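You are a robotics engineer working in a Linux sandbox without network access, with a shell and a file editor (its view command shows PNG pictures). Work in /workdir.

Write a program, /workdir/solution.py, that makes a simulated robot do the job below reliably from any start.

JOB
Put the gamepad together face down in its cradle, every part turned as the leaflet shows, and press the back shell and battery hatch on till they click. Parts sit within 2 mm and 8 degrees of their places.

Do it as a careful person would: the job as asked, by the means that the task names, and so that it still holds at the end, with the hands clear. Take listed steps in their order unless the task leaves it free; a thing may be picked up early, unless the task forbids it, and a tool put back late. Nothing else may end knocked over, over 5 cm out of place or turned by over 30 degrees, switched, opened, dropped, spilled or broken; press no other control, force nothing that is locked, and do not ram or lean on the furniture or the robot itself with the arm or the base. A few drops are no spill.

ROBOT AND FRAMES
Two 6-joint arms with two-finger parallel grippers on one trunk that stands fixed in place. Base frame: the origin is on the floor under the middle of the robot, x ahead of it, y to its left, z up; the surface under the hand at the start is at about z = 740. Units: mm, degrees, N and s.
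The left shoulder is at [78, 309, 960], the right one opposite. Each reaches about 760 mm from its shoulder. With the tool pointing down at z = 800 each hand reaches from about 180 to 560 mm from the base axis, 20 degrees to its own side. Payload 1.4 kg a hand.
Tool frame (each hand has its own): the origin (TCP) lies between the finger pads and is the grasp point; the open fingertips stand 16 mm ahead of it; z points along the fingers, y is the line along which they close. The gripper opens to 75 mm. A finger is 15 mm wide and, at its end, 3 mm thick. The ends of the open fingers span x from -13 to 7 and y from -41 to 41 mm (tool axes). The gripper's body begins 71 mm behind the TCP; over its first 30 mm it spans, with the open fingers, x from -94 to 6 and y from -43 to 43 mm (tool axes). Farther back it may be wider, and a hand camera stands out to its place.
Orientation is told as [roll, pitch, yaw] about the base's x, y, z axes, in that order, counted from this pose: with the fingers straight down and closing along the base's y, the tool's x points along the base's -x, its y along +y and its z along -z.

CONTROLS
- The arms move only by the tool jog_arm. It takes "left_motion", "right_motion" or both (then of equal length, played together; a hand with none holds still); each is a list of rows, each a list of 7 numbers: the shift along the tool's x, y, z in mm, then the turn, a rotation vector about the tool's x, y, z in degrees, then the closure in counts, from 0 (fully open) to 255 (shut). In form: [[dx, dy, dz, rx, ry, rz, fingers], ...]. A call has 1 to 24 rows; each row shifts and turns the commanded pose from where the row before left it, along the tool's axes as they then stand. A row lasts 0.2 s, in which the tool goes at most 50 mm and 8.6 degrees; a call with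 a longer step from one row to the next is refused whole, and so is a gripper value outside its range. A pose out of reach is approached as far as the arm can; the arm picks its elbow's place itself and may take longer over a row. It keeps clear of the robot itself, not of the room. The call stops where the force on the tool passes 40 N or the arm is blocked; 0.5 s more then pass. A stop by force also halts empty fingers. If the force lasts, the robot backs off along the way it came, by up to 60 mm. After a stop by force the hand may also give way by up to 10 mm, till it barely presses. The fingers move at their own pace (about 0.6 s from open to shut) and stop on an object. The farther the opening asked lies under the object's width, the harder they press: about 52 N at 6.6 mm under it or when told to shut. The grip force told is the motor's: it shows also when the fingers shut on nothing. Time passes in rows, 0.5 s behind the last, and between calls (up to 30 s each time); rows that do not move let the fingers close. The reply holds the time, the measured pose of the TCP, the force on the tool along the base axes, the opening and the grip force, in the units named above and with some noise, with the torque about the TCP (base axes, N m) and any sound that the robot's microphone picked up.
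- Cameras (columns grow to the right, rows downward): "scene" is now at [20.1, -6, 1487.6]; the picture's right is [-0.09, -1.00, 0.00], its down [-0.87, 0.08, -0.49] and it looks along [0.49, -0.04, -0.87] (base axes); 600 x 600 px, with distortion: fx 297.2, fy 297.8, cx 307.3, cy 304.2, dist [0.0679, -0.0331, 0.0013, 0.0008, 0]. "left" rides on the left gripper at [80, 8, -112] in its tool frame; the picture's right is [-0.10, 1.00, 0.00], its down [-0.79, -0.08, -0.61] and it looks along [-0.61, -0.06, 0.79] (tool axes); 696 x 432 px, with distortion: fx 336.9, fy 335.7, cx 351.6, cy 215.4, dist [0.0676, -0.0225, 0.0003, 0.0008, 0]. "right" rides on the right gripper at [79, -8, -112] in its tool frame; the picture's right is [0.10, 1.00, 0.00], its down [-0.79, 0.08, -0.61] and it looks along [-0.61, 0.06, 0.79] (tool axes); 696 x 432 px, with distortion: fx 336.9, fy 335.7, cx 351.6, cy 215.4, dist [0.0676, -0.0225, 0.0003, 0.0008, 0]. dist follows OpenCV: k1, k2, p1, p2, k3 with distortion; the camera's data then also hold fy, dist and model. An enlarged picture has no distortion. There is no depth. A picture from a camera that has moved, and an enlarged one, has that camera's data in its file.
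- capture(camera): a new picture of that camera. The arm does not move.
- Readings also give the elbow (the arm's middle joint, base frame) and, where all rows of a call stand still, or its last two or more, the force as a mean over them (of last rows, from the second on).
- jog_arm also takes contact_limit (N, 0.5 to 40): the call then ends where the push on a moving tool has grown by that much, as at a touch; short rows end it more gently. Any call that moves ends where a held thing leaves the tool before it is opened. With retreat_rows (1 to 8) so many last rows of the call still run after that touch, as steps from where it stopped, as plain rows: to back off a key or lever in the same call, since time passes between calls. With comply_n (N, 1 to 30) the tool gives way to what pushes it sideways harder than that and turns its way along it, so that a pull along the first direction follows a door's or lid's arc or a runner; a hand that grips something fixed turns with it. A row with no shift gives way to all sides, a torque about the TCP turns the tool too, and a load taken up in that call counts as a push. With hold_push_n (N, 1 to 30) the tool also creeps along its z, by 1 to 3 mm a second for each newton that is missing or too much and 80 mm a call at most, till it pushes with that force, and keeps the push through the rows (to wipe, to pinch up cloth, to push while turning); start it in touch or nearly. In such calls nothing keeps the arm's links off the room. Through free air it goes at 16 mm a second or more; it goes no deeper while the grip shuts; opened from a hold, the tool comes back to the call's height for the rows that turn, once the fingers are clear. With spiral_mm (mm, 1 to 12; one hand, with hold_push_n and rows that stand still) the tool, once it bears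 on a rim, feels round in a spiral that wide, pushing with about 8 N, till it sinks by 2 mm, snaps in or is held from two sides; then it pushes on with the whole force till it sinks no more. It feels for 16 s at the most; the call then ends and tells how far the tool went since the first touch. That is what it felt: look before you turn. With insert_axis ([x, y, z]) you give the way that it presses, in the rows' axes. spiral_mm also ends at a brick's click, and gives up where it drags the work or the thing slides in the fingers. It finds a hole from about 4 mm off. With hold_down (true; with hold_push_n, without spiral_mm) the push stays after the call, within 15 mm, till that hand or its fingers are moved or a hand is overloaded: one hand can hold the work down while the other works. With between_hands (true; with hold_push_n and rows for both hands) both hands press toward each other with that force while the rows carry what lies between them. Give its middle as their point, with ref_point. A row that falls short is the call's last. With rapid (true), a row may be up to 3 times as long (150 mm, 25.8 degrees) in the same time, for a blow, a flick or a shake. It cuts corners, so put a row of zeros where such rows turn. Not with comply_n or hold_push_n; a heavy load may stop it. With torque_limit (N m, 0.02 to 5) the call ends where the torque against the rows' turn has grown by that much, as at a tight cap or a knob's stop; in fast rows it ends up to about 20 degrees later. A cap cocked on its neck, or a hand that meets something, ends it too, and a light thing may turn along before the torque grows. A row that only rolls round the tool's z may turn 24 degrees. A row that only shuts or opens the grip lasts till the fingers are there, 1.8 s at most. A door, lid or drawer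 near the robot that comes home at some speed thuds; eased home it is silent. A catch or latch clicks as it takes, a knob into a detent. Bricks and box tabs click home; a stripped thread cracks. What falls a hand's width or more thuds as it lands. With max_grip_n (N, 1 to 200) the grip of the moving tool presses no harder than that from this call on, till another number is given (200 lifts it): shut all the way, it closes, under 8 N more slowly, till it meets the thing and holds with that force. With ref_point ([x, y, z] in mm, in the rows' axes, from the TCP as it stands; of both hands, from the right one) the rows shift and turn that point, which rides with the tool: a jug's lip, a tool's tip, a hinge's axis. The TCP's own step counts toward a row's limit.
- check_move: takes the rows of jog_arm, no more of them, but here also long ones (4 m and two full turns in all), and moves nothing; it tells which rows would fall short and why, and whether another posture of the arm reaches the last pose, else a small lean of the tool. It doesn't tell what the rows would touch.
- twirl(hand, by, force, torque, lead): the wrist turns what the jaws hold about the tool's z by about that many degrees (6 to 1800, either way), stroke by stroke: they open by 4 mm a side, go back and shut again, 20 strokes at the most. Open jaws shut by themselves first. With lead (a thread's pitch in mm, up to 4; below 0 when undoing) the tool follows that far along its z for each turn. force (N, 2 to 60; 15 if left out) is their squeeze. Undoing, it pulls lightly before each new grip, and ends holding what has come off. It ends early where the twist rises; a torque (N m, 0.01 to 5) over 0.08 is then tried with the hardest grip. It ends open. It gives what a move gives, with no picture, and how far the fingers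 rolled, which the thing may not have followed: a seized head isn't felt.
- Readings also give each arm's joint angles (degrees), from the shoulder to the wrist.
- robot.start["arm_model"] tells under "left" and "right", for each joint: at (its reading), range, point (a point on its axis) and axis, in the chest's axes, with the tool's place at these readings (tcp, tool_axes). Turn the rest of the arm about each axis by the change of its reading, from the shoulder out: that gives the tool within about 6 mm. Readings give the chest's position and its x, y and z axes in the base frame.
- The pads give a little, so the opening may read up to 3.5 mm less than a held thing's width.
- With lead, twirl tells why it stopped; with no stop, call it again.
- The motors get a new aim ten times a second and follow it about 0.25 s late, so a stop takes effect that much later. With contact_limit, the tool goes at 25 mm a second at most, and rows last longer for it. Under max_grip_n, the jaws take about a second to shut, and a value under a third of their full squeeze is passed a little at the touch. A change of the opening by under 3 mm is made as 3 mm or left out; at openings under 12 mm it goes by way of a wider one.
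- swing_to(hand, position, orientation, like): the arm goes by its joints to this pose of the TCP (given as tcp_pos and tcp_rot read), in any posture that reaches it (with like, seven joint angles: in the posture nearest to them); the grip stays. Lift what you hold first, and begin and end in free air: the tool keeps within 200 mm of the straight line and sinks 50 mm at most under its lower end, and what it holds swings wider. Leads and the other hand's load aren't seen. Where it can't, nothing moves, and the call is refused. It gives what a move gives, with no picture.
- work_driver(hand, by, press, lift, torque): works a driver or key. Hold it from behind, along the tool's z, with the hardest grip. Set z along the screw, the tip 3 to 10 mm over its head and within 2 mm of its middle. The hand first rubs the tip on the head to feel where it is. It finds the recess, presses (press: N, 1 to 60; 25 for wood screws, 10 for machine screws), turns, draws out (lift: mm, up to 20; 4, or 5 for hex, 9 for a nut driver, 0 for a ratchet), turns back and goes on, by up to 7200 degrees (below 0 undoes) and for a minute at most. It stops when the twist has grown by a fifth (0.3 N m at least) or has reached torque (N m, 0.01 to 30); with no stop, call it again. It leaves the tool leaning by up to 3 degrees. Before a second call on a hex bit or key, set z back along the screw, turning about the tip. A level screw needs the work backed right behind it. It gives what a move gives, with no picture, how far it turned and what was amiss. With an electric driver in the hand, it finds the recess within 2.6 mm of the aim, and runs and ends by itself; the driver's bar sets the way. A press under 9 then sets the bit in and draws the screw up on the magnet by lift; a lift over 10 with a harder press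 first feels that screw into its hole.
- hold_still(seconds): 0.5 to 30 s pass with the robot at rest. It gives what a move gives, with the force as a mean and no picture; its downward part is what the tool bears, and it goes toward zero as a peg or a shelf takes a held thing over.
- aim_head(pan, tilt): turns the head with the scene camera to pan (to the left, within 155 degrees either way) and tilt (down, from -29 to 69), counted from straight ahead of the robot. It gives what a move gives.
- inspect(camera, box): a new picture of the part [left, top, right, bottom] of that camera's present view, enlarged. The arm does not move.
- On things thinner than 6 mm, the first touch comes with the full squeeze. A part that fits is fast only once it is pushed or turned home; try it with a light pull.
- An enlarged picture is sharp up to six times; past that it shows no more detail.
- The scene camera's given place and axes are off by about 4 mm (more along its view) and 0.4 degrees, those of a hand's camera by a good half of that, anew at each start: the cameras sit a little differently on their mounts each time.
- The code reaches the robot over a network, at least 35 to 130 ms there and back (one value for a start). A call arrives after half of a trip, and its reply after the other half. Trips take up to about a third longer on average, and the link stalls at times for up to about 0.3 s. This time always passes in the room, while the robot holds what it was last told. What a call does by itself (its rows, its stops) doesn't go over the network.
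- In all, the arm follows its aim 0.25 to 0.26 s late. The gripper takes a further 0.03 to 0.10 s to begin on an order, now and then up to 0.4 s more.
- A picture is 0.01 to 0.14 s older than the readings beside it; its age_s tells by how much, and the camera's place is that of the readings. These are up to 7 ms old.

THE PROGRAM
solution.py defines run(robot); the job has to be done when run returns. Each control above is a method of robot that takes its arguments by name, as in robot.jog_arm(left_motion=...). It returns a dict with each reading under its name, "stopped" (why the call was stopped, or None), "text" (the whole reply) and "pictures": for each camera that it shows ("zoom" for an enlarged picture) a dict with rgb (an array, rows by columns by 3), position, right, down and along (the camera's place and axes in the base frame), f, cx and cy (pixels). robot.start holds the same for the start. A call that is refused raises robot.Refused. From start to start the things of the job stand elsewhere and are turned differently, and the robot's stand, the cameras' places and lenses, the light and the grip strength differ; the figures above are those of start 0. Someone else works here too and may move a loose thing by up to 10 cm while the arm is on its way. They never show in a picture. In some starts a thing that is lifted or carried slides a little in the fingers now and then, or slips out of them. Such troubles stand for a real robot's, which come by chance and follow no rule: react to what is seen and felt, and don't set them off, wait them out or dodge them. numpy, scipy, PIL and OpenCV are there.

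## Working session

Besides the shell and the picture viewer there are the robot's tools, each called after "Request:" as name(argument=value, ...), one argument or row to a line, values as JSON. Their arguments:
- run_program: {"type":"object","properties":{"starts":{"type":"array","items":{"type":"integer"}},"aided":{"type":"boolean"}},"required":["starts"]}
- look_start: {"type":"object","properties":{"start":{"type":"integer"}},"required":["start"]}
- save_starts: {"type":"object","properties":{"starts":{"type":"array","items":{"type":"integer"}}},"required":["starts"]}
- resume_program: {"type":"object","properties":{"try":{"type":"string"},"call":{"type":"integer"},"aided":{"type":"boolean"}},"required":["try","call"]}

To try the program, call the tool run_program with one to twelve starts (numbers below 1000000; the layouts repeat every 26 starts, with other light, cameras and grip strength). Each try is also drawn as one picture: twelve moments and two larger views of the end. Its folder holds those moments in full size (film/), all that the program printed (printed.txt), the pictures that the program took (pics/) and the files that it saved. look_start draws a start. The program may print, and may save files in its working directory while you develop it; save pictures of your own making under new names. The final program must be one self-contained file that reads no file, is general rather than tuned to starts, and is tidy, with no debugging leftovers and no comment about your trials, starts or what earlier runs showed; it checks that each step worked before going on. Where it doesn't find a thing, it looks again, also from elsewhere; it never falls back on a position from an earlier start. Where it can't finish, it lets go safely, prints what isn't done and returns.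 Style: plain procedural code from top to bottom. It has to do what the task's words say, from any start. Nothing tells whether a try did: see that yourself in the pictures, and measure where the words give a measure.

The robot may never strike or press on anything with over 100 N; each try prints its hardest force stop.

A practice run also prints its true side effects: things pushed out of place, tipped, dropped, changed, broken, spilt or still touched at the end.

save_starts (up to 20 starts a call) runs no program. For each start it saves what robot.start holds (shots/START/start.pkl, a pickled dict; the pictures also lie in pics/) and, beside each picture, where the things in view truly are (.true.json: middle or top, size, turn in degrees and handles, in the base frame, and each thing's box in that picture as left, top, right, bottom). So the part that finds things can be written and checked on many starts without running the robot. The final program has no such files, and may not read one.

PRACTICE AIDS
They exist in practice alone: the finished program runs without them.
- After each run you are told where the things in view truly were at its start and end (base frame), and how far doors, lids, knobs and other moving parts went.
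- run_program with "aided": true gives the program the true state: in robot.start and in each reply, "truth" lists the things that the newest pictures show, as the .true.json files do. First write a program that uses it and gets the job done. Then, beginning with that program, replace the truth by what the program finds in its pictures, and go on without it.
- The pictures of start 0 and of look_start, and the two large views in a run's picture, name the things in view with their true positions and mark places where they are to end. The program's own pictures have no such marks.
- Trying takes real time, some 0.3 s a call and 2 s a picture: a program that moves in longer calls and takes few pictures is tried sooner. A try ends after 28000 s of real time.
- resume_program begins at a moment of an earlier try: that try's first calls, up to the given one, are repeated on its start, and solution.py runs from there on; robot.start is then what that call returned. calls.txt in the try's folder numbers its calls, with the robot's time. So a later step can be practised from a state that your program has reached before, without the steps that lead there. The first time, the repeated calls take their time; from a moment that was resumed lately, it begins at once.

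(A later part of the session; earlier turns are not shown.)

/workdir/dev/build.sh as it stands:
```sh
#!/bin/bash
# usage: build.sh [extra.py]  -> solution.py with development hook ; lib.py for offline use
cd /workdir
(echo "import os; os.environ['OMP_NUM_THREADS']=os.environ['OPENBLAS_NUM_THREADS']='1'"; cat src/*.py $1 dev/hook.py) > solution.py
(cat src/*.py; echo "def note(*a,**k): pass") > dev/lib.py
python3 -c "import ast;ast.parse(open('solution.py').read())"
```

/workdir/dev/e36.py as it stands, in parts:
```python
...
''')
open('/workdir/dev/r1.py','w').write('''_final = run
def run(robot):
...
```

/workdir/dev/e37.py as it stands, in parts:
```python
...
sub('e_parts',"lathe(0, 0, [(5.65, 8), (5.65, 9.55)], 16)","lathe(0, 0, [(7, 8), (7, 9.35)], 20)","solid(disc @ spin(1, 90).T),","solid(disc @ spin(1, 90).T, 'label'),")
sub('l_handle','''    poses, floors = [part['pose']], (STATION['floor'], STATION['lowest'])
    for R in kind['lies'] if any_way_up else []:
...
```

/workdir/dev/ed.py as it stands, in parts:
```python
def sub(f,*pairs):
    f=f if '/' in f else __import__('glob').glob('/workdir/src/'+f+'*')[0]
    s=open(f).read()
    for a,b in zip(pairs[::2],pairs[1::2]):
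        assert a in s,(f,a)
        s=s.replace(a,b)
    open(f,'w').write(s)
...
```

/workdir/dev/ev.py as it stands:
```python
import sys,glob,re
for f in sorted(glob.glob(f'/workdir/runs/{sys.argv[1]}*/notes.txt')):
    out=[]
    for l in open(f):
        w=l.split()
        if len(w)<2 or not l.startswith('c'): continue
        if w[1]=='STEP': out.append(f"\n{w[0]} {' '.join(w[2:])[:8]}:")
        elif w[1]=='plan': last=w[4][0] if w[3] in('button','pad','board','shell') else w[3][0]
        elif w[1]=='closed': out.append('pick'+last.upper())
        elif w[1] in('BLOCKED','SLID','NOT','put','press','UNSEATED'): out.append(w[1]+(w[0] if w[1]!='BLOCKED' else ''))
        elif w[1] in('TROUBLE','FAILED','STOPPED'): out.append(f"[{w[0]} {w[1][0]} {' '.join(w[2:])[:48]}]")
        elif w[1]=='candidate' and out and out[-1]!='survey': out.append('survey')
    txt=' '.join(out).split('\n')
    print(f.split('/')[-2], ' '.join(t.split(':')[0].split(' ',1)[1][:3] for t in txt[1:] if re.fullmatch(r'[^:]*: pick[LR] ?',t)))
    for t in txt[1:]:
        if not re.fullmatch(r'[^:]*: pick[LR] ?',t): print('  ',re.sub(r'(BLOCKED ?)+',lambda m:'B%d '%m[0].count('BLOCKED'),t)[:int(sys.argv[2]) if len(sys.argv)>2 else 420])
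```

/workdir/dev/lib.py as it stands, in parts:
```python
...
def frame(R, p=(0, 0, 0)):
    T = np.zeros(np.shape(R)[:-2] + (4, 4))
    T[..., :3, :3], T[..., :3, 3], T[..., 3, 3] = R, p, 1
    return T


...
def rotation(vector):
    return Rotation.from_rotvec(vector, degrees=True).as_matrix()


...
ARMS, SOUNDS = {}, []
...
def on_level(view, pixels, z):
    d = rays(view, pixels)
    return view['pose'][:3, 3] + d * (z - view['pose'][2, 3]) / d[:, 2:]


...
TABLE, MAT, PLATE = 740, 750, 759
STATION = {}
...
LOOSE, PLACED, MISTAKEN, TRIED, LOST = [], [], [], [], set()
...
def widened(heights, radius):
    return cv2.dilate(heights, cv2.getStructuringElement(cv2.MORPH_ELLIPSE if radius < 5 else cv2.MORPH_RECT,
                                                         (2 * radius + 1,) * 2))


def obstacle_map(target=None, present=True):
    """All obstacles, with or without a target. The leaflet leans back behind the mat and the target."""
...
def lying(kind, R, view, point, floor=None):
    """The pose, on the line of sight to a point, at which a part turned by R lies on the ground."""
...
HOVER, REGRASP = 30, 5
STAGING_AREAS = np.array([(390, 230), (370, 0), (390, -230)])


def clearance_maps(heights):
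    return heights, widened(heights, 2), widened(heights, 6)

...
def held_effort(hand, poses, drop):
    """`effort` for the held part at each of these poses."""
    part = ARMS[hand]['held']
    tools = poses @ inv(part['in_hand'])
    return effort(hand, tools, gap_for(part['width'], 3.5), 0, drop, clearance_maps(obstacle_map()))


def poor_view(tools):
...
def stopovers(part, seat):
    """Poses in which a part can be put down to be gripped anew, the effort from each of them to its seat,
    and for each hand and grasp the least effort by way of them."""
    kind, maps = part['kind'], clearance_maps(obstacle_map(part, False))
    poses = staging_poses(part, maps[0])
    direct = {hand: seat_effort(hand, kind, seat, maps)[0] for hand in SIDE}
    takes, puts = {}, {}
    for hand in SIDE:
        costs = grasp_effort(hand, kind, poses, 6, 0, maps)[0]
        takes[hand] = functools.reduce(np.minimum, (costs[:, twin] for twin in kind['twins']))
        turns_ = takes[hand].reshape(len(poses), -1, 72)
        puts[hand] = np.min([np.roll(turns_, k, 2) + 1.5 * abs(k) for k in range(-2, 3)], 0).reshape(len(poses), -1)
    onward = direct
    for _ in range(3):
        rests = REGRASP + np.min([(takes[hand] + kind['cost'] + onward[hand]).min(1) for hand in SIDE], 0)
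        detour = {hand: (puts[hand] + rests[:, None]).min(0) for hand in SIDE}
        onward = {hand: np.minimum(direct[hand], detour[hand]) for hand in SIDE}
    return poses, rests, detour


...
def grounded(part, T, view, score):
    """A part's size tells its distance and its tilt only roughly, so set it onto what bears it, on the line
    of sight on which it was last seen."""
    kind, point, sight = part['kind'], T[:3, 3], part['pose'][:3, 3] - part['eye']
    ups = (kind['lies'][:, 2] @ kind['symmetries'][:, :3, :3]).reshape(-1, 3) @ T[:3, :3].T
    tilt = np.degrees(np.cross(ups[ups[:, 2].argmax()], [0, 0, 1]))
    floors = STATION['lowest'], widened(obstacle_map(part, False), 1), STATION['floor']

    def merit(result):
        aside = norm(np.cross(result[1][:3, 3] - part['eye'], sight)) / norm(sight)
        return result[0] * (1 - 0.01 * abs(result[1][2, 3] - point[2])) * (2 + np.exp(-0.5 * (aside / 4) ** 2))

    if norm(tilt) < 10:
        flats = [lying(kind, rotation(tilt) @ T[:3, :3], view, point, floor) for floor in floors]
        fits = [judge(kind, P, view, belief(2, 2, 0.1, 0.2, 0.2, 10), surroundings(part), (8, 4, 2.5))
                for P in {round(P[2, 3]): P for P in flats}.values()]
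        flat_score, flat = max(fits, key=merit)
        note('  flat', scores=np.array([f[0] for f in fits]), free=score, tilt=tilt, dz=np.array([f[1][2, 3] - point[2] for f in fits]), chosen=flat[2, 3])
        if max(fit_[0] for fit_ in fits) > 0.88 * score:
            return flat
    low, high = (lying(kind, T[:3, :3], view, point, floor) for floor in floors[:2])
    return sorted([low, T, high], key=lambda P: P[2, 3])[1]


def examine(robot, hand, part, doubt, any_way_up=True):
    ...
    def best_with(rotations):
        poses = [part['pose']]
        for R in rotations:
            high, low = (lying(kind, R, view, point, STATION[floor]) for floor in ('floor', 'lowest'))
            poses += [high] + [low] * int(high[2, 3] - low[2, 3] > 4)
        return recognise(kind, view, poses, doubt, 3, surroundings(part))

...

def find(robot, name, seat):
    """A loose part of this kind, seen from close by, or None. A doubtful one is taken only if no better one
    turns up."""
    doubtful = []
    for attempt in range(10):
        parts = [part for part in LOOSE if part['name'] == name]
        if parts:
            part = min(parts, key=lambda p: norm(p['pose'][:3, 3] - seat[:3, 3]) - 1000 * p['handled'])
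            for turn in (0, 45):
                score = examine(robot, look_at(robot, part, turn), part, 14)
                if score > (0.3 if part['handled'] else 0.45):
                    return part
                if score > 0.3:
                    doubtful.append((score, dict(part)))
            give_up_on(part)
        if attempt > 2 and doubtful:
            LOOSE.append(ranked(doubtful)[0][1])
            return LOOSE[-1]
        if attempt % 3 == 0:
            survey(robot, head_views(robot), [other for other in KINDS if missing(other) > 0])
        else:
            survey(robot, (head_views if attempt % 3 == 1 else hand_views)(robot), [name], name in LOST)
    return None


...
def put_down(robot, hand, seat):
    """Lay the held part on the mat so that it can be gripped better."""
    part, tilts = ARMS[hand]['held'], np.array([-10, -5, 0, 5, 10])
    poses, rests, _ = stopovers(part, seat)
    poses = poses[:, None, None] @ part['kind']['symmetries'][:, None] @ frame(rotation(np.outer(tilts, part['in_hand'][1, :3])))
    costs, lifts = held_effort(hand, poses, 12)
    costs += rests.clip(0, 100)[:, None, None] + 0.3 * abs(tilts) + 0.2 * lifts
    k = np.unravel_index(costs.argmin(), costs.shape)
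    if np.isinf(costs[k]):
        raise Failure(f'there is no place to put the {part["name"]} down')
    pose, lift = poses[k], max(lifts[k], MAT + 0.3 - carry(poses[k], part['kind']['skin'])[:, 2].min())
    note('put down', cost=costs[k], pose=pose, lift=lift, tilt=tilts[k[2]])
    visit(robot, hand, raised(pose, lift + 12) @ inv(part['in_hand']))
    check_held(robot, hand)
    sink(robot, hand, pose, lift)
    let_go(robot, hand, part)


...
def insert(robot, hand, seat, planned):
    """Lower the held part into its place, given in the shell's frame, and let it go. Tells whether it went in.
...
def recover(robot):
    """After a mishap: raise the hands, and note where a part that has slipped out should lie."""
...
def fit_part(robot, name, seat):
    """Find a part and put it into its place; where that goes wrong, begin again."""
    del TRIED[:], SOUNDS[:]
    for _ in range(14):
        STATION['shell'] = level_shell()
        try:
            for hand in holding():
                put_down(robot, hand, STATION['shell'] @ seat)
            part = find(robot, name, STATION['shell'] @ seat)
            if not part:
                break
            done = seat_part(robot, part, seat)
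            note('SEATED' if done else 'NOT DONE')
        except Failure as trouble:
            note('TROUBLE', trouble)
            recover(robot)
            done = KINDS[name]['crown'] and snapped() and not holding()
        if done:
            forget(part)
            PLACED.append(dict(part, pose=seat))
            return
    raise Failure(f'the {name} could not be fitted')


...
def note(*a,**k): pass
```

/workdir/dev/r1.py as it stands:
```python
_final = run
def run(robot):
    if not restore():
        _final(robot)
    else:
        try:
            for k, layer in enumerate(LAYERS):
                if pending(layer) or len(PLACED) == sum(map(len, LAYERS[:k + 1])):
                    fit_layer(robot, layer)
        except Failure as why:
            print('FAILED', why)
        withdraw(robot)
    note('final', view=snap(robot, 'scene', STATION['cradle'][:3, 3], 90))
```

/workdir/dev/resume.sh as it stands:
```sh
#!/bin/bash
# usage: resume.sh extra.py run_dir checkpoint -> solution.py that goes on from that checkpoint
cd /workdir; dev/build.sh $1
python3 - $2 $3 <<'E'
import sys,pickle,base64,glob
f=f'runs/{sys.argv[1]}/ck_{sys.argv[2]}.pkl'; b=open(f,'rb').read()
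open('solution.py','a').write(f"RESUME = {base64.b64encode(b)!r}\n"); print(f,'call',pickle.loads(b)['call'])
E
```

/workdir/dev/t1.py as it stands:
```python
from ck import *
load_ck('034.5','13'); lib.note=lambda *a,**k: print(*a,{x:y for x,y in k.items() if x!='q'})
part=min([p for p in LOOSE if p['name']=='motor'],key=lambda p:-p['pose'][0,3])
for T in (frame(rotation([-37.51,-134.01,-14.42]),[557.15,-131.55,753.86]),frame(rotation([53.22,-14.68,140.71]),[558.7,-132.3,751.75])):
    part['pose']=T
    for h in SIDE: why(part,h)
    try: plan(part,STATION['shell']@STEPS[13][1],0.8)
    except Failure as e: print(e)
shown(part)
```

```bash
cd /workdir; cat src/f_vision.py src/i_find.py
```

```text
# ---------------------------------------------------------------- pictures and fitting

def project(view, points):
    local = (np.atleast_2d(points) - view['pose'][:3, 3]) @ view['pose'][:3, :3]
    return local[:, :2] / np.maximum(local[:, 2:], 1) * view['f'] + view['centre']


def rays(view, pixels):
    x = (np.atleast_2d(pixels) - view['centre']) / view['f']
    return np.c_[x, np.ones(len(x))] @ view['pose'][:3, :3].T


def on_level(view, pixels, z):
    d = rays(view, pixels)
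    return view['pose'][:3, 3] + d * (z - view['pose'][2, 3]) / d[:, 2:]


def snap(robot, camera, points, margin=0):
    """An enlarged picture that holds these points with a margin in mm round them."""
    lens = STATION['lens', camera]
    pose = tool_pose(camera) @ ARMS[camera]['mount'] if camera in SIDE else STATION['head']
    local = carry(inv(pose), np.atleast_2d(points))
    x = local[:, :2] / np.maximum(local[:, 2:], 20)
    pixels = x * (1 + lens['dist'][0] * np.minimum((x ** 2).sum(1), 1))[:, None] * lens['f'] + [lens['cx'], lens['cy']]
    size = lens['size']
    span = np.ptp(pixels, axis=0) + 2 * margin * lens['f'] / max(local[:, 2].mean(), 20)
    span = size * np.clip((span / size).max(), 1 / 6, 0.8)
    corner = np.clip((pixels.min(0) + pixels.max(0) - span) / 2, 0, size - span)
    picture = robot.inspect(camera=camera, box=[int(v) for v in np.r_[corner, corner + span]])['pictures']['zoom']
    view = dict(camera=camera, pose=told_camera(picture), f=picture['f'], size=size, blockers=[],
                centre=np.array([picture['cx'], picture['cy']]), rgb=np.asarray(picture['rgb']))
    if camera in SIDE:
        arm = ARMS[camera]
        track(camera, view['pose'] @ inv(arm['told_mount']))
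        view.update(q=arm['q'], pose=tool_pose(camera) @ arm['mount'], opening=arm['opening'],
                    blockers=[(gripper(arm['opening']), tool_pose(camera))])
    return view


def smooth(view):
    if 'smooth' not in view:
        view['smooth'] = cv2.GaussianBlur(np.float32(view['rgb']), (0, 0), 0.9)
    return view['smooth']


def sample(image, pixels):
    pixels = np.float32(pixels).reshape(len(pixels), -1, 2)
    return cv2.remap(image, pixels, None, cv2.INTER_LINEAR, borderMode=cv2.BORDER_REPLICATE)


def in_sight(model, T, view, points, others):
    """Which points of a model show in the picture."""
    pixels = project(view, carry(T, points))
    seen = ((pixels > 3) & (pixels < view['size'] - 4)).all(1)
    eye = view['pose'][:3, 3]
    for body, pose, shrink in [(model, T, 0.12)] + [(body, pose, -0.5) for body, pose in view['blockers'] + list(others)]:
        toward, aside = T[:3, 3] - eye, pose[:3, 3] - eye
        if seen.any() and norm(np.cross(toward / norm(toward), aside)) < 1.3 * (model['radius'] + body['radius']):
            back = inv(pose)
            seen[seen] = ~hidden(body, carry(back @ T, points[seen]), carry(back, eye), shrink)
    return seen


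def edge_points(model, T, view, others=(), gap=6, most=500):
    """Points along the model's visible edges, and the edges' directions, in the model's frame."""
    eye, edges = carry(inv(T), view['pose'][:3, 3]), model['edges']
    sight = eye - edges[:, :3]
    first, second = (sight * edges[:, 6:9]).sum(1) > 0, (sight * edges[:, 9:12]).sum(1) > 0
    edges = edges[(first != second) | (first & (edges[:, 12] > 0.7 * (view['f'] > 5 * norm(eye))))]
    a, b = project(view, carry(T, edges[:, :3])), project(view, carry(T, edges[:, 3:6]))
    inside = (np.maximum(a, b) > 0).all(1) & (np.minimum(a, b) < view['size']).all(1)
    edges, lengths = edges[inside], np.minimum(norm(a - b)[inside], 2000)
    ends = np.cumsum(lengths)
    gap = max(gap, lengths.sum() / most / 2)
    marks = np.arange(gap / 2, lengths.sum(), gap)
    k = np.searchsorted(ends, marks)
    edges, along = edges[k], edges[k, 3:6] - edges[k, :3]
    points = edges[:, 3:6] - along * ((ends[k] - marks) / lengths[k])[:, None]
    seen = in_sight(model, T, view, points, others)
    for i in np.nonzero(seen & (edges[:, 13] > 0))[0]:
        mouth = points[i] + (eye - points[i]) * edges[i, 13] / (eye[2] - points[i, 2])
        seen[i] = any(cv2.pointPolygonTest(hole, (mouth[0], mouth[1]), True) > 0.3 for hole in model['holes'])
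    return points[seen], (along / norm(along)[:, None])[seen]


def edge_normals(view, points, directions):
    pixels = project(view, points)
    along = project(view, points + 0.1 * directions) - pixels
    return pixels, along[:, ::-1] * [1, -1] / (norm(along)[:, None] + 1e-9)


def find_edges(view, pixels, normals, reach):
    """Where the picture has edges across each point's normal, and how clear they are (0 to 1)."""
    steps = np.arange(-reach - 1, reach + 2)[None, :, None] * normals[:, None]
    profile = sum(sample(smooth(view), (pixels + k * normals[:, ::-1] * [1, -1])[:, None] + steps) for k in (-2, 0, 2)) / 3
    slope = norm(profile[:, 2:] - profile[:, :-2]) / 2
    a, b, c = slope[:, :-2], slope[:, 1:-1], slope[:, 2:]
    peak = (b > a) & (b >= c)
    contrast = np.maximum(b - 0.4 * np.median(slope) - 0.2, 0) / (profile[:, 2:-2].mean(2) + 25)
    places = np.arange(1 - reach, reach) + peak * 0.5 * (a - c) / np.minimum(a - 2 * b + c, -1e-6)
    return places, peak * contrast / (contrast + 0.035)


def belief(*spreads, axes=np.eye(3), pivot=(0, 0, 0)):
    """Information matrix from the standard deviations along three axes and of the turns about them."""
    root = np.kron(np.eye(2), axes) / spreads
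    root[3:, :3] = np.radians(np.cross(pivot, root[:3, :3].T)).T
    return root @ root.T


def fit(model, T, views, prior, others=(), reaches=(10, 5, 2.5), expected=None, gap=6):
    """Refine a pose on the pictures' edges. Gives the pose, the share of the model's edges that the
    pictures bear out, and the information matrix."""
    expected = T if expected is None else expected
    for reach in reaches:
        found = []
        for view in views:
            points, directions = edge_points(model, T, view, others, gap)
            if len(points) > 5:
                pixels, normals = edge_normals(view, carry(T, points), directions @ T[:3, :3].T)
                found.append((view, points, pixels, normals, *find_edges(view, pixels, normals, int(reach) + 4)))
        if not found:
            return expected, 0, prior
        for step in (2, 2.5, 3.2, 4):
            information, pull, support = prior.copy(), -prior @ offset(T, expected), []
            for view, points, pixels, normals, places, clarity in found:
                world = carry(T, points)
                now, R = project(view, world), view['pose'][:3, :3]
                depth = (world - view['pose'][:3, 3]) @ R[:, 2]
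                slope = np.c_[normals * view['f'], -((now - view['centre']) * normals).sum(1)] @ R.T / depth[:, None]
                J = np.c_[slope, np.radians(np.cross(world - T[:3, 3], slope))]
                grain = np.hypot(0.8, 0.08 * view['f'] / depth.mean())
                spread = max(reach / step, grain)
                misses = places - ((now - pixels) * normals).sum(1)[:, None]
                weights = clarity * np.exp(-0.5 * (misses / spread) ** 2)
                best = np.arange(len(points)), weights.argmax(1)
                weight = weights[best] / (2 * spread ** 2 + (0.5 * view['f'] / depth) ** 2)
                information += J.T @ (J * weight[:, None])
                pull += J.T @ (weight * misses[best])
                support.append((clarity * np.exp(-0.5 * (misses / (1.6 * grain)) ** 2)).max(1))
            T = shifted(T, np.linalg.solve(information, pull))
    return T, np.concatenate(support).mean(), information


def edge_map(view, scale):
    """Edge direction (as a doubled angle) and clarity for each pixel of a reduced picture."""
    if ('edges', scale) not in view:
        image = cv2.resize(np.log(smooth(view) + 25), None, fx=1 / scale, fy=1 / scale, interpolation=cv2.INTER_AREA)
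        gx, gy = cv2.Sobel(image, -1, 1, 0) / 8, cv2.Sobel(image, -1, 0, 1) / 8
        xx, yy, xy = (gx * gx).sum(2), (gy * gy).sum(2), (gx * gy).sum(2)
        size = np.sqrt(xx + yy) + 1e-6
        view['edges', scale] = np.dstack([xx - yy, 2 * xy]) / (size * (size + 0.08))[..., None]
    return view['edges', scale]


def slide(model, T, view, reach, others=(), scale=2):
    """Shift a pose across the picture, by up to `reach` mm, to where its edges match best."""
    points, directions = edge_points(model, T, view, others, gap=2 * scale, most=120)
    if len(points) < 6:
        return T, 0
    eye = view['pose'][:3, 3]
    r = int(reach * view['f'] / norm(T[:3, 3] - eye) / scale) + 1
    field = cv2.copyMakeBorder(edge_map(view, scale), *[r + 2] * 4, cv2.BORDER_CONSTANT)
    pixels, normals = edge_normals(view, carry(T, points), directions @ T[:3, :3].T)
    doubled = np.c_[normals[:, 0] ** 2 - normals[:, 1] ** 2, 2 * normals[:, 0] * normals[:, 1]].astype(np.float32)
    corners = np.round((pixels + 0.5) / scale - 0.5).astype(int) + 2
    votes = sum(field[v:v + 2 * r + 1, u:u + 2 * r + 1] @ d for (u, v), d in zip(corners, doubled)) / len(points)
    v, u = np.unravel_index(votes.argmax(), votes.shape)
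    middle = pixels.mean(0)
    a, b = rays(view, [middle, middle + scale * np.array([u - r, v - r])])
    R = rotation(np.degrees(np.cross(a, b)) / norm(a) / norm(b))
    return frame(R, eye - R @ eye) @ T, votes[v, u]


# ---------------------------------------------------------------- finding parts

def balance(view):
    """Learn a camera's colour cast from the mat."""
    grid = np.mgrid[-105:170:5, -330:330:5].reshape(2, -1).T
    pixels = project(view, carry(STATION['cradle'], level(grid, MAT - PLATE)))
    colours = sample(smooth(view), pixels[((pixels > 0) & (pixels < view['size'])).all(1)])[:, 0]
    colours = colours[colours[:, 1] > 1.15 * colours[:, 0]]
    lit = colours[colours[:, 1] >= np.percentile(colours[:, 1], 40)]
    STATION['gain', view['camera']] = np.float32(COLOURS['mat'] / np.median(lit, axis=0))


def likeness(camera, colours, wanted):
    """How well colours in a picture agree with a wanted one (0 to 1), allowing for shade and gloss."""
    wanted = np.log(np.float32(wanted) + 12)
    difference = np.log(colours * STATION['gain', camera] + 12) - wanted
    shade, vividness = difference.mean(-1, keepdims=True), norm(wanted - wanted.mean(-1, keepdims=True))
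    hue = norm(difference - shade) / (0.09 + 0.25 * vividness)
    return np.exp(-0.5 * (hue ** 2 + (shade[..., 0] / 0.55) ** 2))


def colour_match(kind, T, view, others=()):
    """How well the picture has a part's colours where the part would show them."""
    sight = carry(inv(T), view['pose'][:3, 3]) - kind['skin']
    facing = (kind['normals'] * sight).sum(1) / norm(sight)
    weights = np.maximum(facing - 0.25, 0) * (0.3 + np.maximum(kind['normals'] @ T[2, :3], 0)) * kind['tints'].any(1)
    seen = np.nonzero(weights)[0]
    seen = seen[in_sight(kind['model'], T, view, kind['skin'][seen], others)]
    if len(seen) < 3:
        return 0
    colours = sample(smooth(view), project(view, carry(T, kind['skin'][seen])))[:, 0]
    tint = np.unique(kind['tints'][seen].sum(1), return_inverse=True)[1]
    weights = weights[seen] / np.sqrt(np.bincount(tint, weights[seen]))[tint]
    return np.average(likeness(view['camera'], colours, kind['tints'][seen]), weights=weights)


def reduced(view, factor):
    if ('reduced', factor) not in view:
        rgb = cv2.resize(view['rgb'], None, fx=1 / factor, fy=1 / factor, interpolation=cv2.INTER_AREA)
        view['reduced', factor] = dict(camera=view['camera'], rgb=rgb, f=view['f'] / factor, size=np.array(rgb.shape[1::-1]),
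                                       centre=(view['centre'] + 0.5) / factor - 0.5)
    view['reduced', factor].update(pose=view['pose'], blockers=view['blockers'])
    return view['reduced', factor]


def reduction(model, scale):
    """How far a picture can be reduced for a rough search."""
    return max(1, round(scale * (model['radius'] / 10) ** 0.6 / 2.4))


def pixels_per_mm(view, point):
    return view['f'] / ((point - view['pose'][:3, 3]) @ view['pose'][:3, 2])


def lying(kind, R, view, point, floor=None):
    """The pose, on the line of sight to a point, at which a part turned by R lies on the ground."""
    pixel, skin, floor = project(view, point), kind['skin'] @ R.T, STATION['floor'] if floor is None else floor
    point = on_level(view, pixel, MAT - skin[:, 2].min())[0]
    for _ in range(2):
        point = on_level(view, pixel, (height_at(floor, skin + point) - skin[:, 2]).max())[0]
    return frame(R, point)


def ranked(pairs):
    return sorted(pairs, key=lambda pair: -pair[0])


def usualness(kind, T):
    """Most parts lie the right way up, and few of the others lean."""
    upright = (T[2, :3] @ kind['symmetries'][:, :3, 2].T).max()
    resting = (T[2, :3] @ kind['symmetries'][:, :3, :3] @ kind['lies'][:, 2].T).max()
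    return 1 if upright > 0.985 else 0.9 if resting > 0.985 else 0.82


def judge(kind, T, view, prior, others=(), reaches=(4, 2.5), expected=None):
    """Fit a part in one picture and score the result by its edges and colours."""
    T, support, _ = fit(kind['model'], T, [view], prior, others, reaches, expected, gap=3)
    return support * (0.25 + 0.75 * np.sqrt(colour_match(kind, T, view, others))), T


def recognise(kind, view, poses, reach, doubt, others=()):
    """Try poses up to `reach` mm from where a part is thought to be, and lean the best ones. Gives a
    score and a pose."""
    model, scale = kind['model'], pixels_per_mm(view, poses[0][:3, 3])
    factor = reduction(model, scale)
    small, tilt_doubt = reduced(view, factor), min(scale / 2, 6)
    prior = belief(doubt, doubt, doubt, tilt_doubt, tilt_doubt, 20)

    def judged(results, view, *reaches):
        results = [judge(kind, T, view, prior, others, *reaches) for _, T in results]
        return ranked((score * usualness(kind, T), T) for score, T in results)

    def best_of(poses, reach, count):
        rests = {}
        for start in poses:
            T, votes = slide(model, start, small, reach, others, 1 + (scale / factor > 1.7))
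            sight = T[:3, 3] - view['pose'][:3, 3]
            T = at(*sight * (start[2, 3] - T[2, 3]) / min(sight[2], -0.3 * norm(sight))) @ T
            rests.setdefault((*T[2, :3].round(), T[2, 3] // 5), []).append((votes * usualness(kind, T), T))
        slid = [(votes * (0.3 + colour_match(kind, T, small, others)), T)
                for rest in rests.values() for votes, T in ranked(rest)[:4]]
        return judged(ranked(slid)[:count], small)

    results = best_of(poses, reach, 6)
    if results[0][0] > 0.2:
        leans = np.vstack([level(circle(0, 0, 14, 6), 0), level(circle(0, 0, 28, 6), 0), [(0, 0, 6), (0, 0, -6)]])
        results += best_of([shifted(T, np.r_[0, 0, 0, lean]) for _, T in results[:2] for lean in leans], 3, 3)
    return judged(ranked(results)[:3], view, (2 * factor + 1, factor + 2, 2.5)[factor == 1:])[0]


def silhouettes(view, bodies):
    mask = np.zeros(view['rgb'].shape[:2], np.uint8)
    for model, T in bodies:
        for piece in model['solids']:
            corners = np.int32(project(view, carry(T, piece['points'])).clip(-3000, 3000))
            cv2.fillConvexPoly(mask, cv2.convexHull(corners), 1)
    return mask


def evenly_lit(view, kind, known):
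    """A picture with the broad shadows on the mat and the table taken out, for a part much smaller than they."""
    if kind['model']['radius'] > 20:
        return view
    red, green, _ = np.moveaxis(smooth(view) * STATION['gain', view['camera']], 2, 0)
    light = np.maximum(green / np.where(green > 1.15 * red, COLOURS['mat'][1], COLOURS['white'][1]), silhouettes(view, known))
    light = cv2.medianBlur(np.uint8(100 * light.clip(0.3, 1)), 2 * int(30 * ground_scale(view)) + 1)
    plain = {key: view[key] for key in ('camera', 'pose', 'f', 'size', 'centre', 'blockers')}
    return dict(plain, rgb=view['rgb'] * np.float32(100 / light[..., None]))


def ground_scale(view):
    """Pixels per mm on the mat in the middle of a picture."""
    return pixels_per_mm(view, on_level(view, view['size'] / 2, MAT)[0])


def candidates(kind, views, known):
    """Places where the pictures show a new patch of a part's colour and size, the likeliest first."""
    found, radius = [], min(kind['model']['radius'], 40)
    for view in views:
        small = reduced(view, 2)
        scale, new = ground_scale(small), 1 - widened(silhouettes(small, known + view['blockers']), 2)
        like = likeness(view['camera'], smooth(small), COLOURS[kind['colour']]) * new
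        inner, outer = (cv2.GaussianBlur(like, (0, 0), k * radius * scale) for k in (0.35, 1.1))
        edges = edge_map(small, 1) * new[..., None]
        edges = cv2.GaussianBlur(np.dstack([edges, norm(edges)]), (0, 0), 0.6 * radius * scale)
        response = (inner - 0.5 * outer) * np.minimum((edges[..., 2] - norm(edges[..., :2])) * radius * scale / 1.5, 1)
        peaks = (response == widened(response, int(radius * scale))) & (response > 0.01)
        pixels = np.argwhere(peaks)[:, ::-1]
        if len(pixels):
            around = np.vstack([(0, 0), circle(0, 0, (1.15 * kind['model']['radius'] + 3) * scale, 10)])
            blurred = cv2.GaussianBlur(smooth(small), (0, 0), 0.15 * radius * scale)
            colours = np.log(sample(blurred, pixels[:, None] + around) + 12)
            standing_out = np.sort(norm(colours[:, 1:] - colours[:, :1]), axis=1)[:, 2]
            found += zip(response[peaks] * np.clip(standing_out / 0.2, 0.2, 1), on_level(small, pixels, MAT + 10))
    places = []
    for _, point in ranked(found):
        x, y, _ = carry(inv(STATION['cradle']), point)
        if -205 < x < 262 and -440 < y < 345 and all(norm(point - other) > radius for other in places):
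            places.append(point)
    return places


def overlap(heights, kind, T):
    return np.mean(height_at(heights, carry(T, kind['skin'])) > 0)


def credit(name, T, in_cradle):
    """How far to believe in a loose part at a pose: not where a placed one is, and in the cradle only if it
    may have fallen there."""
    kind = KINDS[name]
    for other in PLACED:
        nearest = 10 if other['name'] == name else 5 * (kind['model']['radius'] < 20)
        if norm(T[:3, 3] - (STATION['shell'] @ other['pose'])[:3, 3]) < nearest:
            return 0
    return 1 if in_cradle else 1 - overlap(STATION['cradle area'], kind, T) ** 2


def missing(name, parts=()):
    """How many more parts of a kind are needed than there are in place or in a list."""
    return sum(step == name for step, _ in STEPS) - sum(part['name'] == name for part in [*PLACED, *parts])


def work_place():
    """Points all over the mat and the table round it."""
    return carry(STATION['cradle'], level(list(itertools.product((-80, 140), (240, 40, -160, -340))), 0))


def head_views(robot):
    for hand in SIDE:
        park(robot, hand)
    return [snap(robot, 'scene', point) for point in work_place()]


def survey(robot, views, names, in_cradle=False):
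    """Find the loose parts of these kinds anew in pictures of the work place."""
    LOOSE[:] = [part for part in LOOSE if part['name'] not in names]
    claimed, seen = STATION['fixed'] * (STATION['fixed'] > PLATE + 20), []
    for part in LOOSE:
        stamp(claimed, part['kind']['model']['solids'], part['pose'])
    known = [(part['kind']['model'], part['pose']) for part in LOOSE] + [(TRUNK, at())]
    known += [(gripper(75), tool_pose(hand)) for hand in SIDE] * (views[0]['camera'] == 'scene')
    known += [(CRADLE, STATION['cradle'])] * (not in_cradle)
    for name in [name for name in KINDS if name in names]:
        kind, radius = KINDS[name], KINDS[name]['model']['radius']
        known += [(kind['model'], STATION['shell'] @ part['pose']) for part in PLACED if part['name'] == name]
        sure, tiles = 0.56 if radius < 30 else 0.43, [evenly_lit(view, kind, known) for view in views]
        mistaken = [place for other, place in MISTAKEN if other == name]
        for point in candidates(kind, tiles, known)[:12 + len(mistaken)]:
            if missing(name, LOOSE + [part for part in seen if part['score'] > sure]) <= 0:
                break
            view = min(tiles, key=lambda v: abs(project(v, point) / v['size'] - 0.5).max())
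            room = (view['size'] / 2 - abs(project(view, point) - view['size'] / 2)).min() / pixels_per_mm(view, point)
            if view['camera'] == 'scene' and (radius > 50 or room < 1.2 * radius):
                view = evenly_lit(snap(robot, 'scene', point, 1.6 * radius), kind, known)
            poses = [lying(kind, R, view, point) for R in kind['lies']]
            score, T = recognise(kind, view, poses, min(radius * 0.7, 14) + radius ** 2 / 130, 2)
            T = lying(kind, T[:3, :3], view, T[:3, 3])
            score *= credit(name, T, in_cradle) * 0.6 ** sum(norm(T[:3, 3] - place) < radius for place in mistaken)
            note('candidate', name, view=view, items=[(kind['model'], T)], score=score, T=T, colour=colour_match(kind, T, view))
            if not any(part['score'] > score and norm(T[:3, 3] - part['pose'][:3, 3]) < radius / 2 for part in seen):
                seen = [part for part in seen if part['name'] != name or norm(T[:3, 3] - part['pose'][:3, 3]) > radius / 2]
                seen.append(dict(name=name, kind=kind, pose=T, score=score, eye=view['pose'][:3, 3], handled=False, misses=0))
        known += [(kind['model'], part['pose']) for part in seen if part['name'] == name and part['score'] > sure]
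    for part in sorted(seen, key=lambda p: -p['score']):
        if missing(part['name'], LOOSE) > 0 and part['score'] * (1 - overlap(claimed, part['kind'], part['pose'])) > 0.2:
            LOOSE.append(part)
            stamp(claimed, part['kind']['model']['solids'], part['pose'])
```

```bash
cd /workdir; cp -r src src_034; cat dev/ed.py; cat > /tmp/e1.py <<'E'
import sys; sys.path.insert(0,'/workdir/dev')
from ed import *
sub('j_plan',"STAGING_AREAS = np.array([(390, 230), (370, 0), (390, -230)])\n",
"""STAGING_AREAS = np.array([(390, 230), (370, 0), (390, -230)])
# A part may be put down leaning, to settle by itself.
TILTS = np.array([0, 5, -5, 10, -10, 15, -15, 20, -20, 30, -30, 45, -45, 60, -60])
TILT_COSTS = 0.3 * abs(TILTS) + 0.006 * TILTS ** 2
""",
"""        turns_ = takes[hand].reshape(len(poses), -1, 72)
        puts[hand] = np.min([np.roll(turns_, k, 2) + 1.5 * abs(k) for k in range(-2, 3)], 0).reshape(len(poses), -1)
""",
"""        leaning = [np.roll(takes[hand].reshape(len(poses), -1, 72), tilt // 5, 2) for tilt in TILTS]
        puts[hand] = (np.stack(leaning, -1) + TILT_COSTS).min(-1).reshape(len(poses), -1)
""")
sub('l_handle',"""    part, tilts = ARMS[hand]['held'], np.array([-10, -5, 0, 5, 10])
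    poses, rests, _ = stopovers(part, seat)
    poses = poses[:, None, None] @ part['kind']['symmetries'][:, None] @ frame(rotation(np.outer(tilts, part['in_hand'][1, :3])))
""","""    part = ARMS[hand]['held']
    poses, rests, _ = stopovers(part, seat)
    leans = frame(rotation(np.outer(TILTS, part['in_hand'][1, :3])))
    poses = poses[:, None, None] @ part['kind']['symmetries'][:, None] @ leans
""","0.3 * abs(tilts) + 0.2 * lifts","TILT_COSTS + 0.2 * lifts","tilt=tilts[k[2]]","tilt=TILTS[k[2]]",
"""    floors = STATION['lowest'], widened(obstacle_map(part, False), 1), STATION['floor']
""","""    highest = widened(obstacle_map(part, False), 1)
""",
"""        flats = [lying(kind, rotation(tilt) @ T[:3, :3], view, point, floor) for floor in floors]
""","""        R = rotation(tilt) @ T[:3, :3]
        flats = [lying_low(kind, R, view, point), lying(kind, R, view, point, highest), lying(kind, R, view, point)]
""",
"""    low, high = (lying(kind, T[:3, :3], view, point, floor) for floor in floors[:2])
""","""    low, high = lying_low(kind, T[:3, :3], view, point), lying(kind, T[:3, :3], view, point, highest)
""",
"""            high, low = (lying(kind, R, view, point, STATION[floor]) for floor in ('floor', 'lowest'))
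""","""            high, low = lying(kind, R, view, point), lying_low(kind, R, view, point)
""",
"""def find(robot, name, seat):
    \"\"\"A loose part of this kind, seen from close by, or None. A doubtful one is taken only if no better one
    turns up.\"\"\"
""","""def find(robot, name, seat, troubles):
    \"\"\"A loose part of this kind, seen from close by, or None. A doubtful one is taken only if no better one
    turns up. After each trouble it is looked at from another side.\"\"\"
""",
"""            for turn in (0, 45):
                score = examine""","""            for turn in np.roll([0, 45, -45, 90, -90], -troubles)[:2]:
                score = examine""",
"""    del TRIED[:], SOUNDS[:]
    for _ in range(14):""","""    del TRIED[:], SOUNDS[:]
    troubles = 0
    for _ in range(14):""",
"find(robot, name, STATION['shell'] @ seat)","find(robot, name, STATION['shell'] @ seat, troubles)",
"""            note('TROUBLE', trouble)
            recover(robot)
            done =""","""            note('TROUBLE', trouble)
            troubles += 1
            recover(robot)
            done =""")
sub('i_find',"def lying(kind, R, view, point, floor=None):","def lying(kind, R, view, point, floor=None, guess=MAT):",
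"on_level(view, pixel, MAT - skin[:, 2].min())[0]","on_level(view, pixel, guess - skin[:, 2].min())[0]",
"""def ranked(pairs):""","""def lying_low(kind, R, view, point):
    \"\"\"Like `lying`, on the lowest ground that is close to the line of sight.\"\"\"
    return min((lying(kind, R, view, point, STATION['lowest'], guess) for guess in (MAT, TABLE)), key=lambda T: T[2, 3])


def ranked(pairs):""")
E
python3 /tmp/e1.py && dev/build.sh dev/r1.py && cd dev && time python3 t1.py; cat tx.py
```

```text
def sub(f,*pairs):
    f=f if '/' in f else __import__('glob').glob('/workdir/src/'+f+'*')[0]
    s=open(f).read()
    for a,b in zip(pairs[::2],pairs[1::2]):
        assert a in s,(f,a)
        s=s.replace(a,b)
    open(f,'w').write(s)
def between(f,a,b,new):
    f=f if '/' in f else __import__('glob').glob('/workdir/src/'+f+'*')[0]
    s=open(f).read(); i=s.index(a); j=s.index(b,i+1) if b else len(s)
    open(f,'w').write(s[:i]+new+s[j:])
left down 106 reach 28
  w 18.0 z [ 0.59 -0.36 -0.73] y [0.52 0.85 0.  ] body -11.9 tip -0.1 room 16.0
  w 18.0 z [ 0.64 -0.39 -0.67] y [0.52 0.85 0.  ] body 1.0 tip 0.3 room 29.0
  w 18.0 z [ 0.69 -0.42 -0.6 ] y [0.52 0.85 0.  ] body 14.7 tip -0.1 room 38.0
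  w 16.0 z [ 0.61 -0.43 -0.66] y [ 0.57 -0.35  0.75] body -3.9 tip 20.6 room 36.0
  w 16.0 z [ 0.65 -0.36 -0.67] y [-0.57  0.35 -0.75] body -3.2 tip 20.7 room 25.0
  w 16.0 z [ 0.56 -0.5  -0.66] y [ 0.57 -0.35  0.75] body -3.5 tip 20.9 room 35.0
  w 16.0 z [ 0.65 -0.36 -0.67] y [ 0.57 -0.35  0.75] body -4.2 tip 21.0 room 37.0
  w 16.0 z [ 0.61 -0.43 -0.66] y [-0.57  0.35 -0.75] body -3.2 tip 21.0 room 26.0
right down 106 reach 19
  w 18.0 z [ 0.47 -0.28 -0.84] y [0.52 0.85 0.  ] body -9.9 tip -0.9 room 43.0
  w 18.0 z [ 0.53 -0.32 -0.79] y [0.52 0.85 0.  ] body -10.9 tip -0.5 room 48.0
  w 18.0 z [ 0.41 -0.24 -0.88] y [0.52 0.85 0.  ] body -9.7 tip -0.2 room 36.0
  w 18.0 z [ 0.59 -0.36 -0.73] y [0.52 0.85 0.  ] body -11.9 tip -0.1 room 53.0
  w 18.0 z [ 0.64 -0.39 -0.67] y [0.52 0.85 0.  ] body 1.0 tip 0.3 room 50.0
  w 18.0 z [ 0.34 -0.2  -0.92] y [0.52 0.85 0.  ] body 9.8 tip -0.6 room 28.0
  w 18.0 z [ 0.69 -0.42 -0.6 ] y [0.52 0.85 0.  ] body 14.7 tip -0.1 room 46.0
  w 16.0 z [ 0.65 -0.36 -0.67] y [-0.57  0.35 -0.75] body -3.2 tip 20.7 room 48.0
plan motor right False {'cost': np.float64(47.935938570829556), 'pick': np.float64(4.397699286827939), 'lift': np.float64(0.8977905511856079), 'width': np.float64(18.0), 'lean': array([-28.27,   0.09])}
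left down 108 reach 28
  w 18.0 z [ 0.59 -0.35 -0.72] y [ 0.51  0.86 -0.  ] body -10.7 tip -2.2 room 14.0
  w 18.0 z [ 0.64 -0.38 -0.66] y [ 0.51  0.86 -0.  ] body 2.2 tip -1.6 room 28.0
  w 18.0 z [ 0.69 -0.41 -0.59] y [ 0.51  0.86 -0.  ] body 16.4 tip -1.0 room 37.0
  w 16.0 z [ 0.63 -0.41 -0.66] y [ 0.57 -0.34  0.75] body -1.7 tip 20.9 room 37.0
  w 16.0 z [ 0.63 -0.41 -0.66] y [-0.57  0.34 -0.75] body -1.1 tip 20.9 room 26.0
  w 16.0 z [ 0.67 -0.34 -0.66] y [ 0.57 -0.34  0.75] body -2.0 tip 21.0 room 34.0
  w 16.0 z [ 0.67 -0.34 -0.66] y [-0.57  0.34 -0.75] body -1.5 tip 21.1 room 24.0
  w 16.0 z [ 0.71 -0.26 -0.66] y [-0.57  0.34 -0.75] body -1.2 tip 21.4 room 23.0
right down 108 reach 19
  w 18.0 z [ 0.41 -0.25 -0.88] y [ 0.51  0.86 -0.  ] body -9.9 tip -6.4 room 36.0
  w 18.0 z [ 0.47 -0.28 -0.83] y [ 0.51  0.86 -0.  ] body -10.3 tip -3.5 room 42.0
  w 18.0 z [ 0.53 -0.32 -0.78] y [ 0.51  0.86 -0.  ] body -10.1 tip -2.9 room 48.0
  w 18.0 z [ 0.59 -0.35 -0.72] y [ 0.51  0.86 -0.  ] body -10.7 tip -2.2 room 53.0
  w 18.0 z [ 0.64 -0.38 -0.66] y [ 0.51  0.86 -0.  ] body 2.2 tip -1.6 room 50.0
  w 18.0 z [ 0.34 -0.21 -0.92] y [ 0.51  0.86 -0.  ] body 16.2 tip -6.7 room 28.0
  w 18.0 z [ 0.69 -0.41 -0.59] y [ 0.51  0.86 -0.  ] body 16.4 tip -1.0 room 46.0
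  w 16.0 z [ 0.63 -0.41 -0.66] y [-0.57  0.34 -0.75] body -1.1 tip 20.9 room 43.0
plan motor right False {'cost': np.float64(23.128756799169118), 'pick': np.float64(4.332961686369188), 'lift': np.float64(0.0), 'width': np.float64(18.0), 'lean': array([-28.57,  -0.02])}
from off import *
import lib,re
# replay lookout examinations: run.start ids
r,s=sys.argv[1].split('.'); L=Log(f'{r}_start{s}'); L.restore(); map_station(); ims=[]
lib.note=lambda *w,**k: print(*w,{a:(round(b,2) if isinstance(b,float) else p6(b) if getattr(b,'shape',0)==(4,4) else b) for a,b in k.items() if a in('score','other','T','up')}) if w[0]!='  flat' else 0
for n in map(int,sys.argv[2].split(',')):
    w,its=[(w,its) for m,w,its in L.notes if m==n][0]; v=L[n]; lib.snap=lambda *a: v
    kind=KINDS[w[1]]; c=on_level(v,v['size']/2,its[0][1][2,3])[0]
    part=dict(name=w[1],kind=kind,pose=frame(its[0][1][:3,:3],c),eye=STATION['head'][:3,3],handled=False)
    t=time.time(); examine(None,v['camera'],part,14); print(round(time.time()-t,1),'s'); ims.append(draw(v,[(kind['model'],part['pose'])]))
mont(ims,2,sc=0.6)
real	0m4.236s
user	0m3.974s
sys	0m0.229s
```

```bash
cd /workdir; dev/resume.sh dev/r1.py 034_start5 13
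```

```text
runs/034_start5/ck_13.pkl call 532
```

Request:
resume_program(
  try="runs/034_start5",
  call=532,
)

```text
start 5: the program ran to its end; ended at 1400 s after 310 calls; force stops 0; side effects: none; picture: runs/035_start5/film.png
truly, at the start (base frame, mm): pad button middle [256.0, 361.0, 757.0], turned -3.0 degrees; pad button middle [264.0, 223.0, 757.0], turned 66.0 degrees; pad button middle [542.0, 198.0, 757.0], turned -178.0 degrees; home button middle [329.0, 338.0, 756.0], turned 20.0 degrees; pad button middle [517.0, 310.0, 757.0], turned 154.0 degrees; menu button middle [307.0, 364.0, 757.0], turned -154.0 degrees; large contact pad middle [450.0, 295.0, 759.0], turned -82.0 degrees; shoulder button middle [472.0, 132.0, 756.0], turned -12.0 degrees; rumble motor middle [571.0, -129.0, 749.0], turned 59.0 degrees; menu button middle [343.0, 275.0, 757.0], turned -115.0 degrees; large contact pad middle [450.0, 225.0, 759.0], turned -102.0 degrees; shoulder button middle [509.0, 187.0, 756.0], turned 10.0 degrees; rumble motor middle [390.0, -244.0, 758.0], turned -125.0 degrees; direction pad middle [393.0, 305.0, 757.0], turned -75.0 degrees; small contact pad middle [515.0, 265.0, 759.0], turned -98.0 degrees; gamepad circuit board middle [500.0, 35.0, 760.0], turned -86.0 degrees
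truly, at the end (base frame, mm): pad button middle [360.0, 115.0, 759.0], turned 161.0 degrees; home button middle [382.0, 69.0, 759.0], turned -83.0 degrees; menu button middle [367.0, 59.0, 759.0], turned 90.0 degrees; large contact pad middle [372.0, 24.0, 768.0], turned -90.0 degrees; shoulder button middle [404.0, 110.0, 765.0], turned -91.0 degrees; rumble motor middle [327.0, 132.0, 767.0], turned -91.0 degrees; menu button middle [367.0, 80.0, 759.0], turned -90.0 degrees; large contact pad middle [373.0, 115.0, 768.0], turned 178.0 degrees; shoulder button middle [403.0, 28.0, 765.0], turned -91.0 degrees; direction pad middle [372.0, 24.0, 759.0], turned -91.0 degrees; small contact pad middle [375.0, 69.0, 768.0], turned -90.0 degrees; gamepad circuit board middle [369.0, 69.0, 774.0], turned -90.0 degrees; penlight cell middle [380.0, 70.0, 788.0], turned -89.0 degrees; penlight cell middle [361.0, 69.0, 788.0], turned 90.0 degrees; gamepad back shell middle [353.0, 70.0, 779.0], turned -90.0 degrees; battery hatch middle [371.0, 69.0, 790.0], turned -91.0 degrees
real 1524 cpu 49
```

```bash
cd /workdir/dev; python3 ev.py 035 150 | head -40; cd ..; dev/build.sh dev/r1.py
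```

```text
035_start5 cir cel cel
   c532 motor: pickR NOTc548 putc548 pickR 
   c591 motor: pickR [c605 S stopped in row 7 (right hand): the held thing le] [c605 T the arm was stopped] pickR 
   c686 back she: pickR pressc721 
   c802 hatch: pickR pressc831
```

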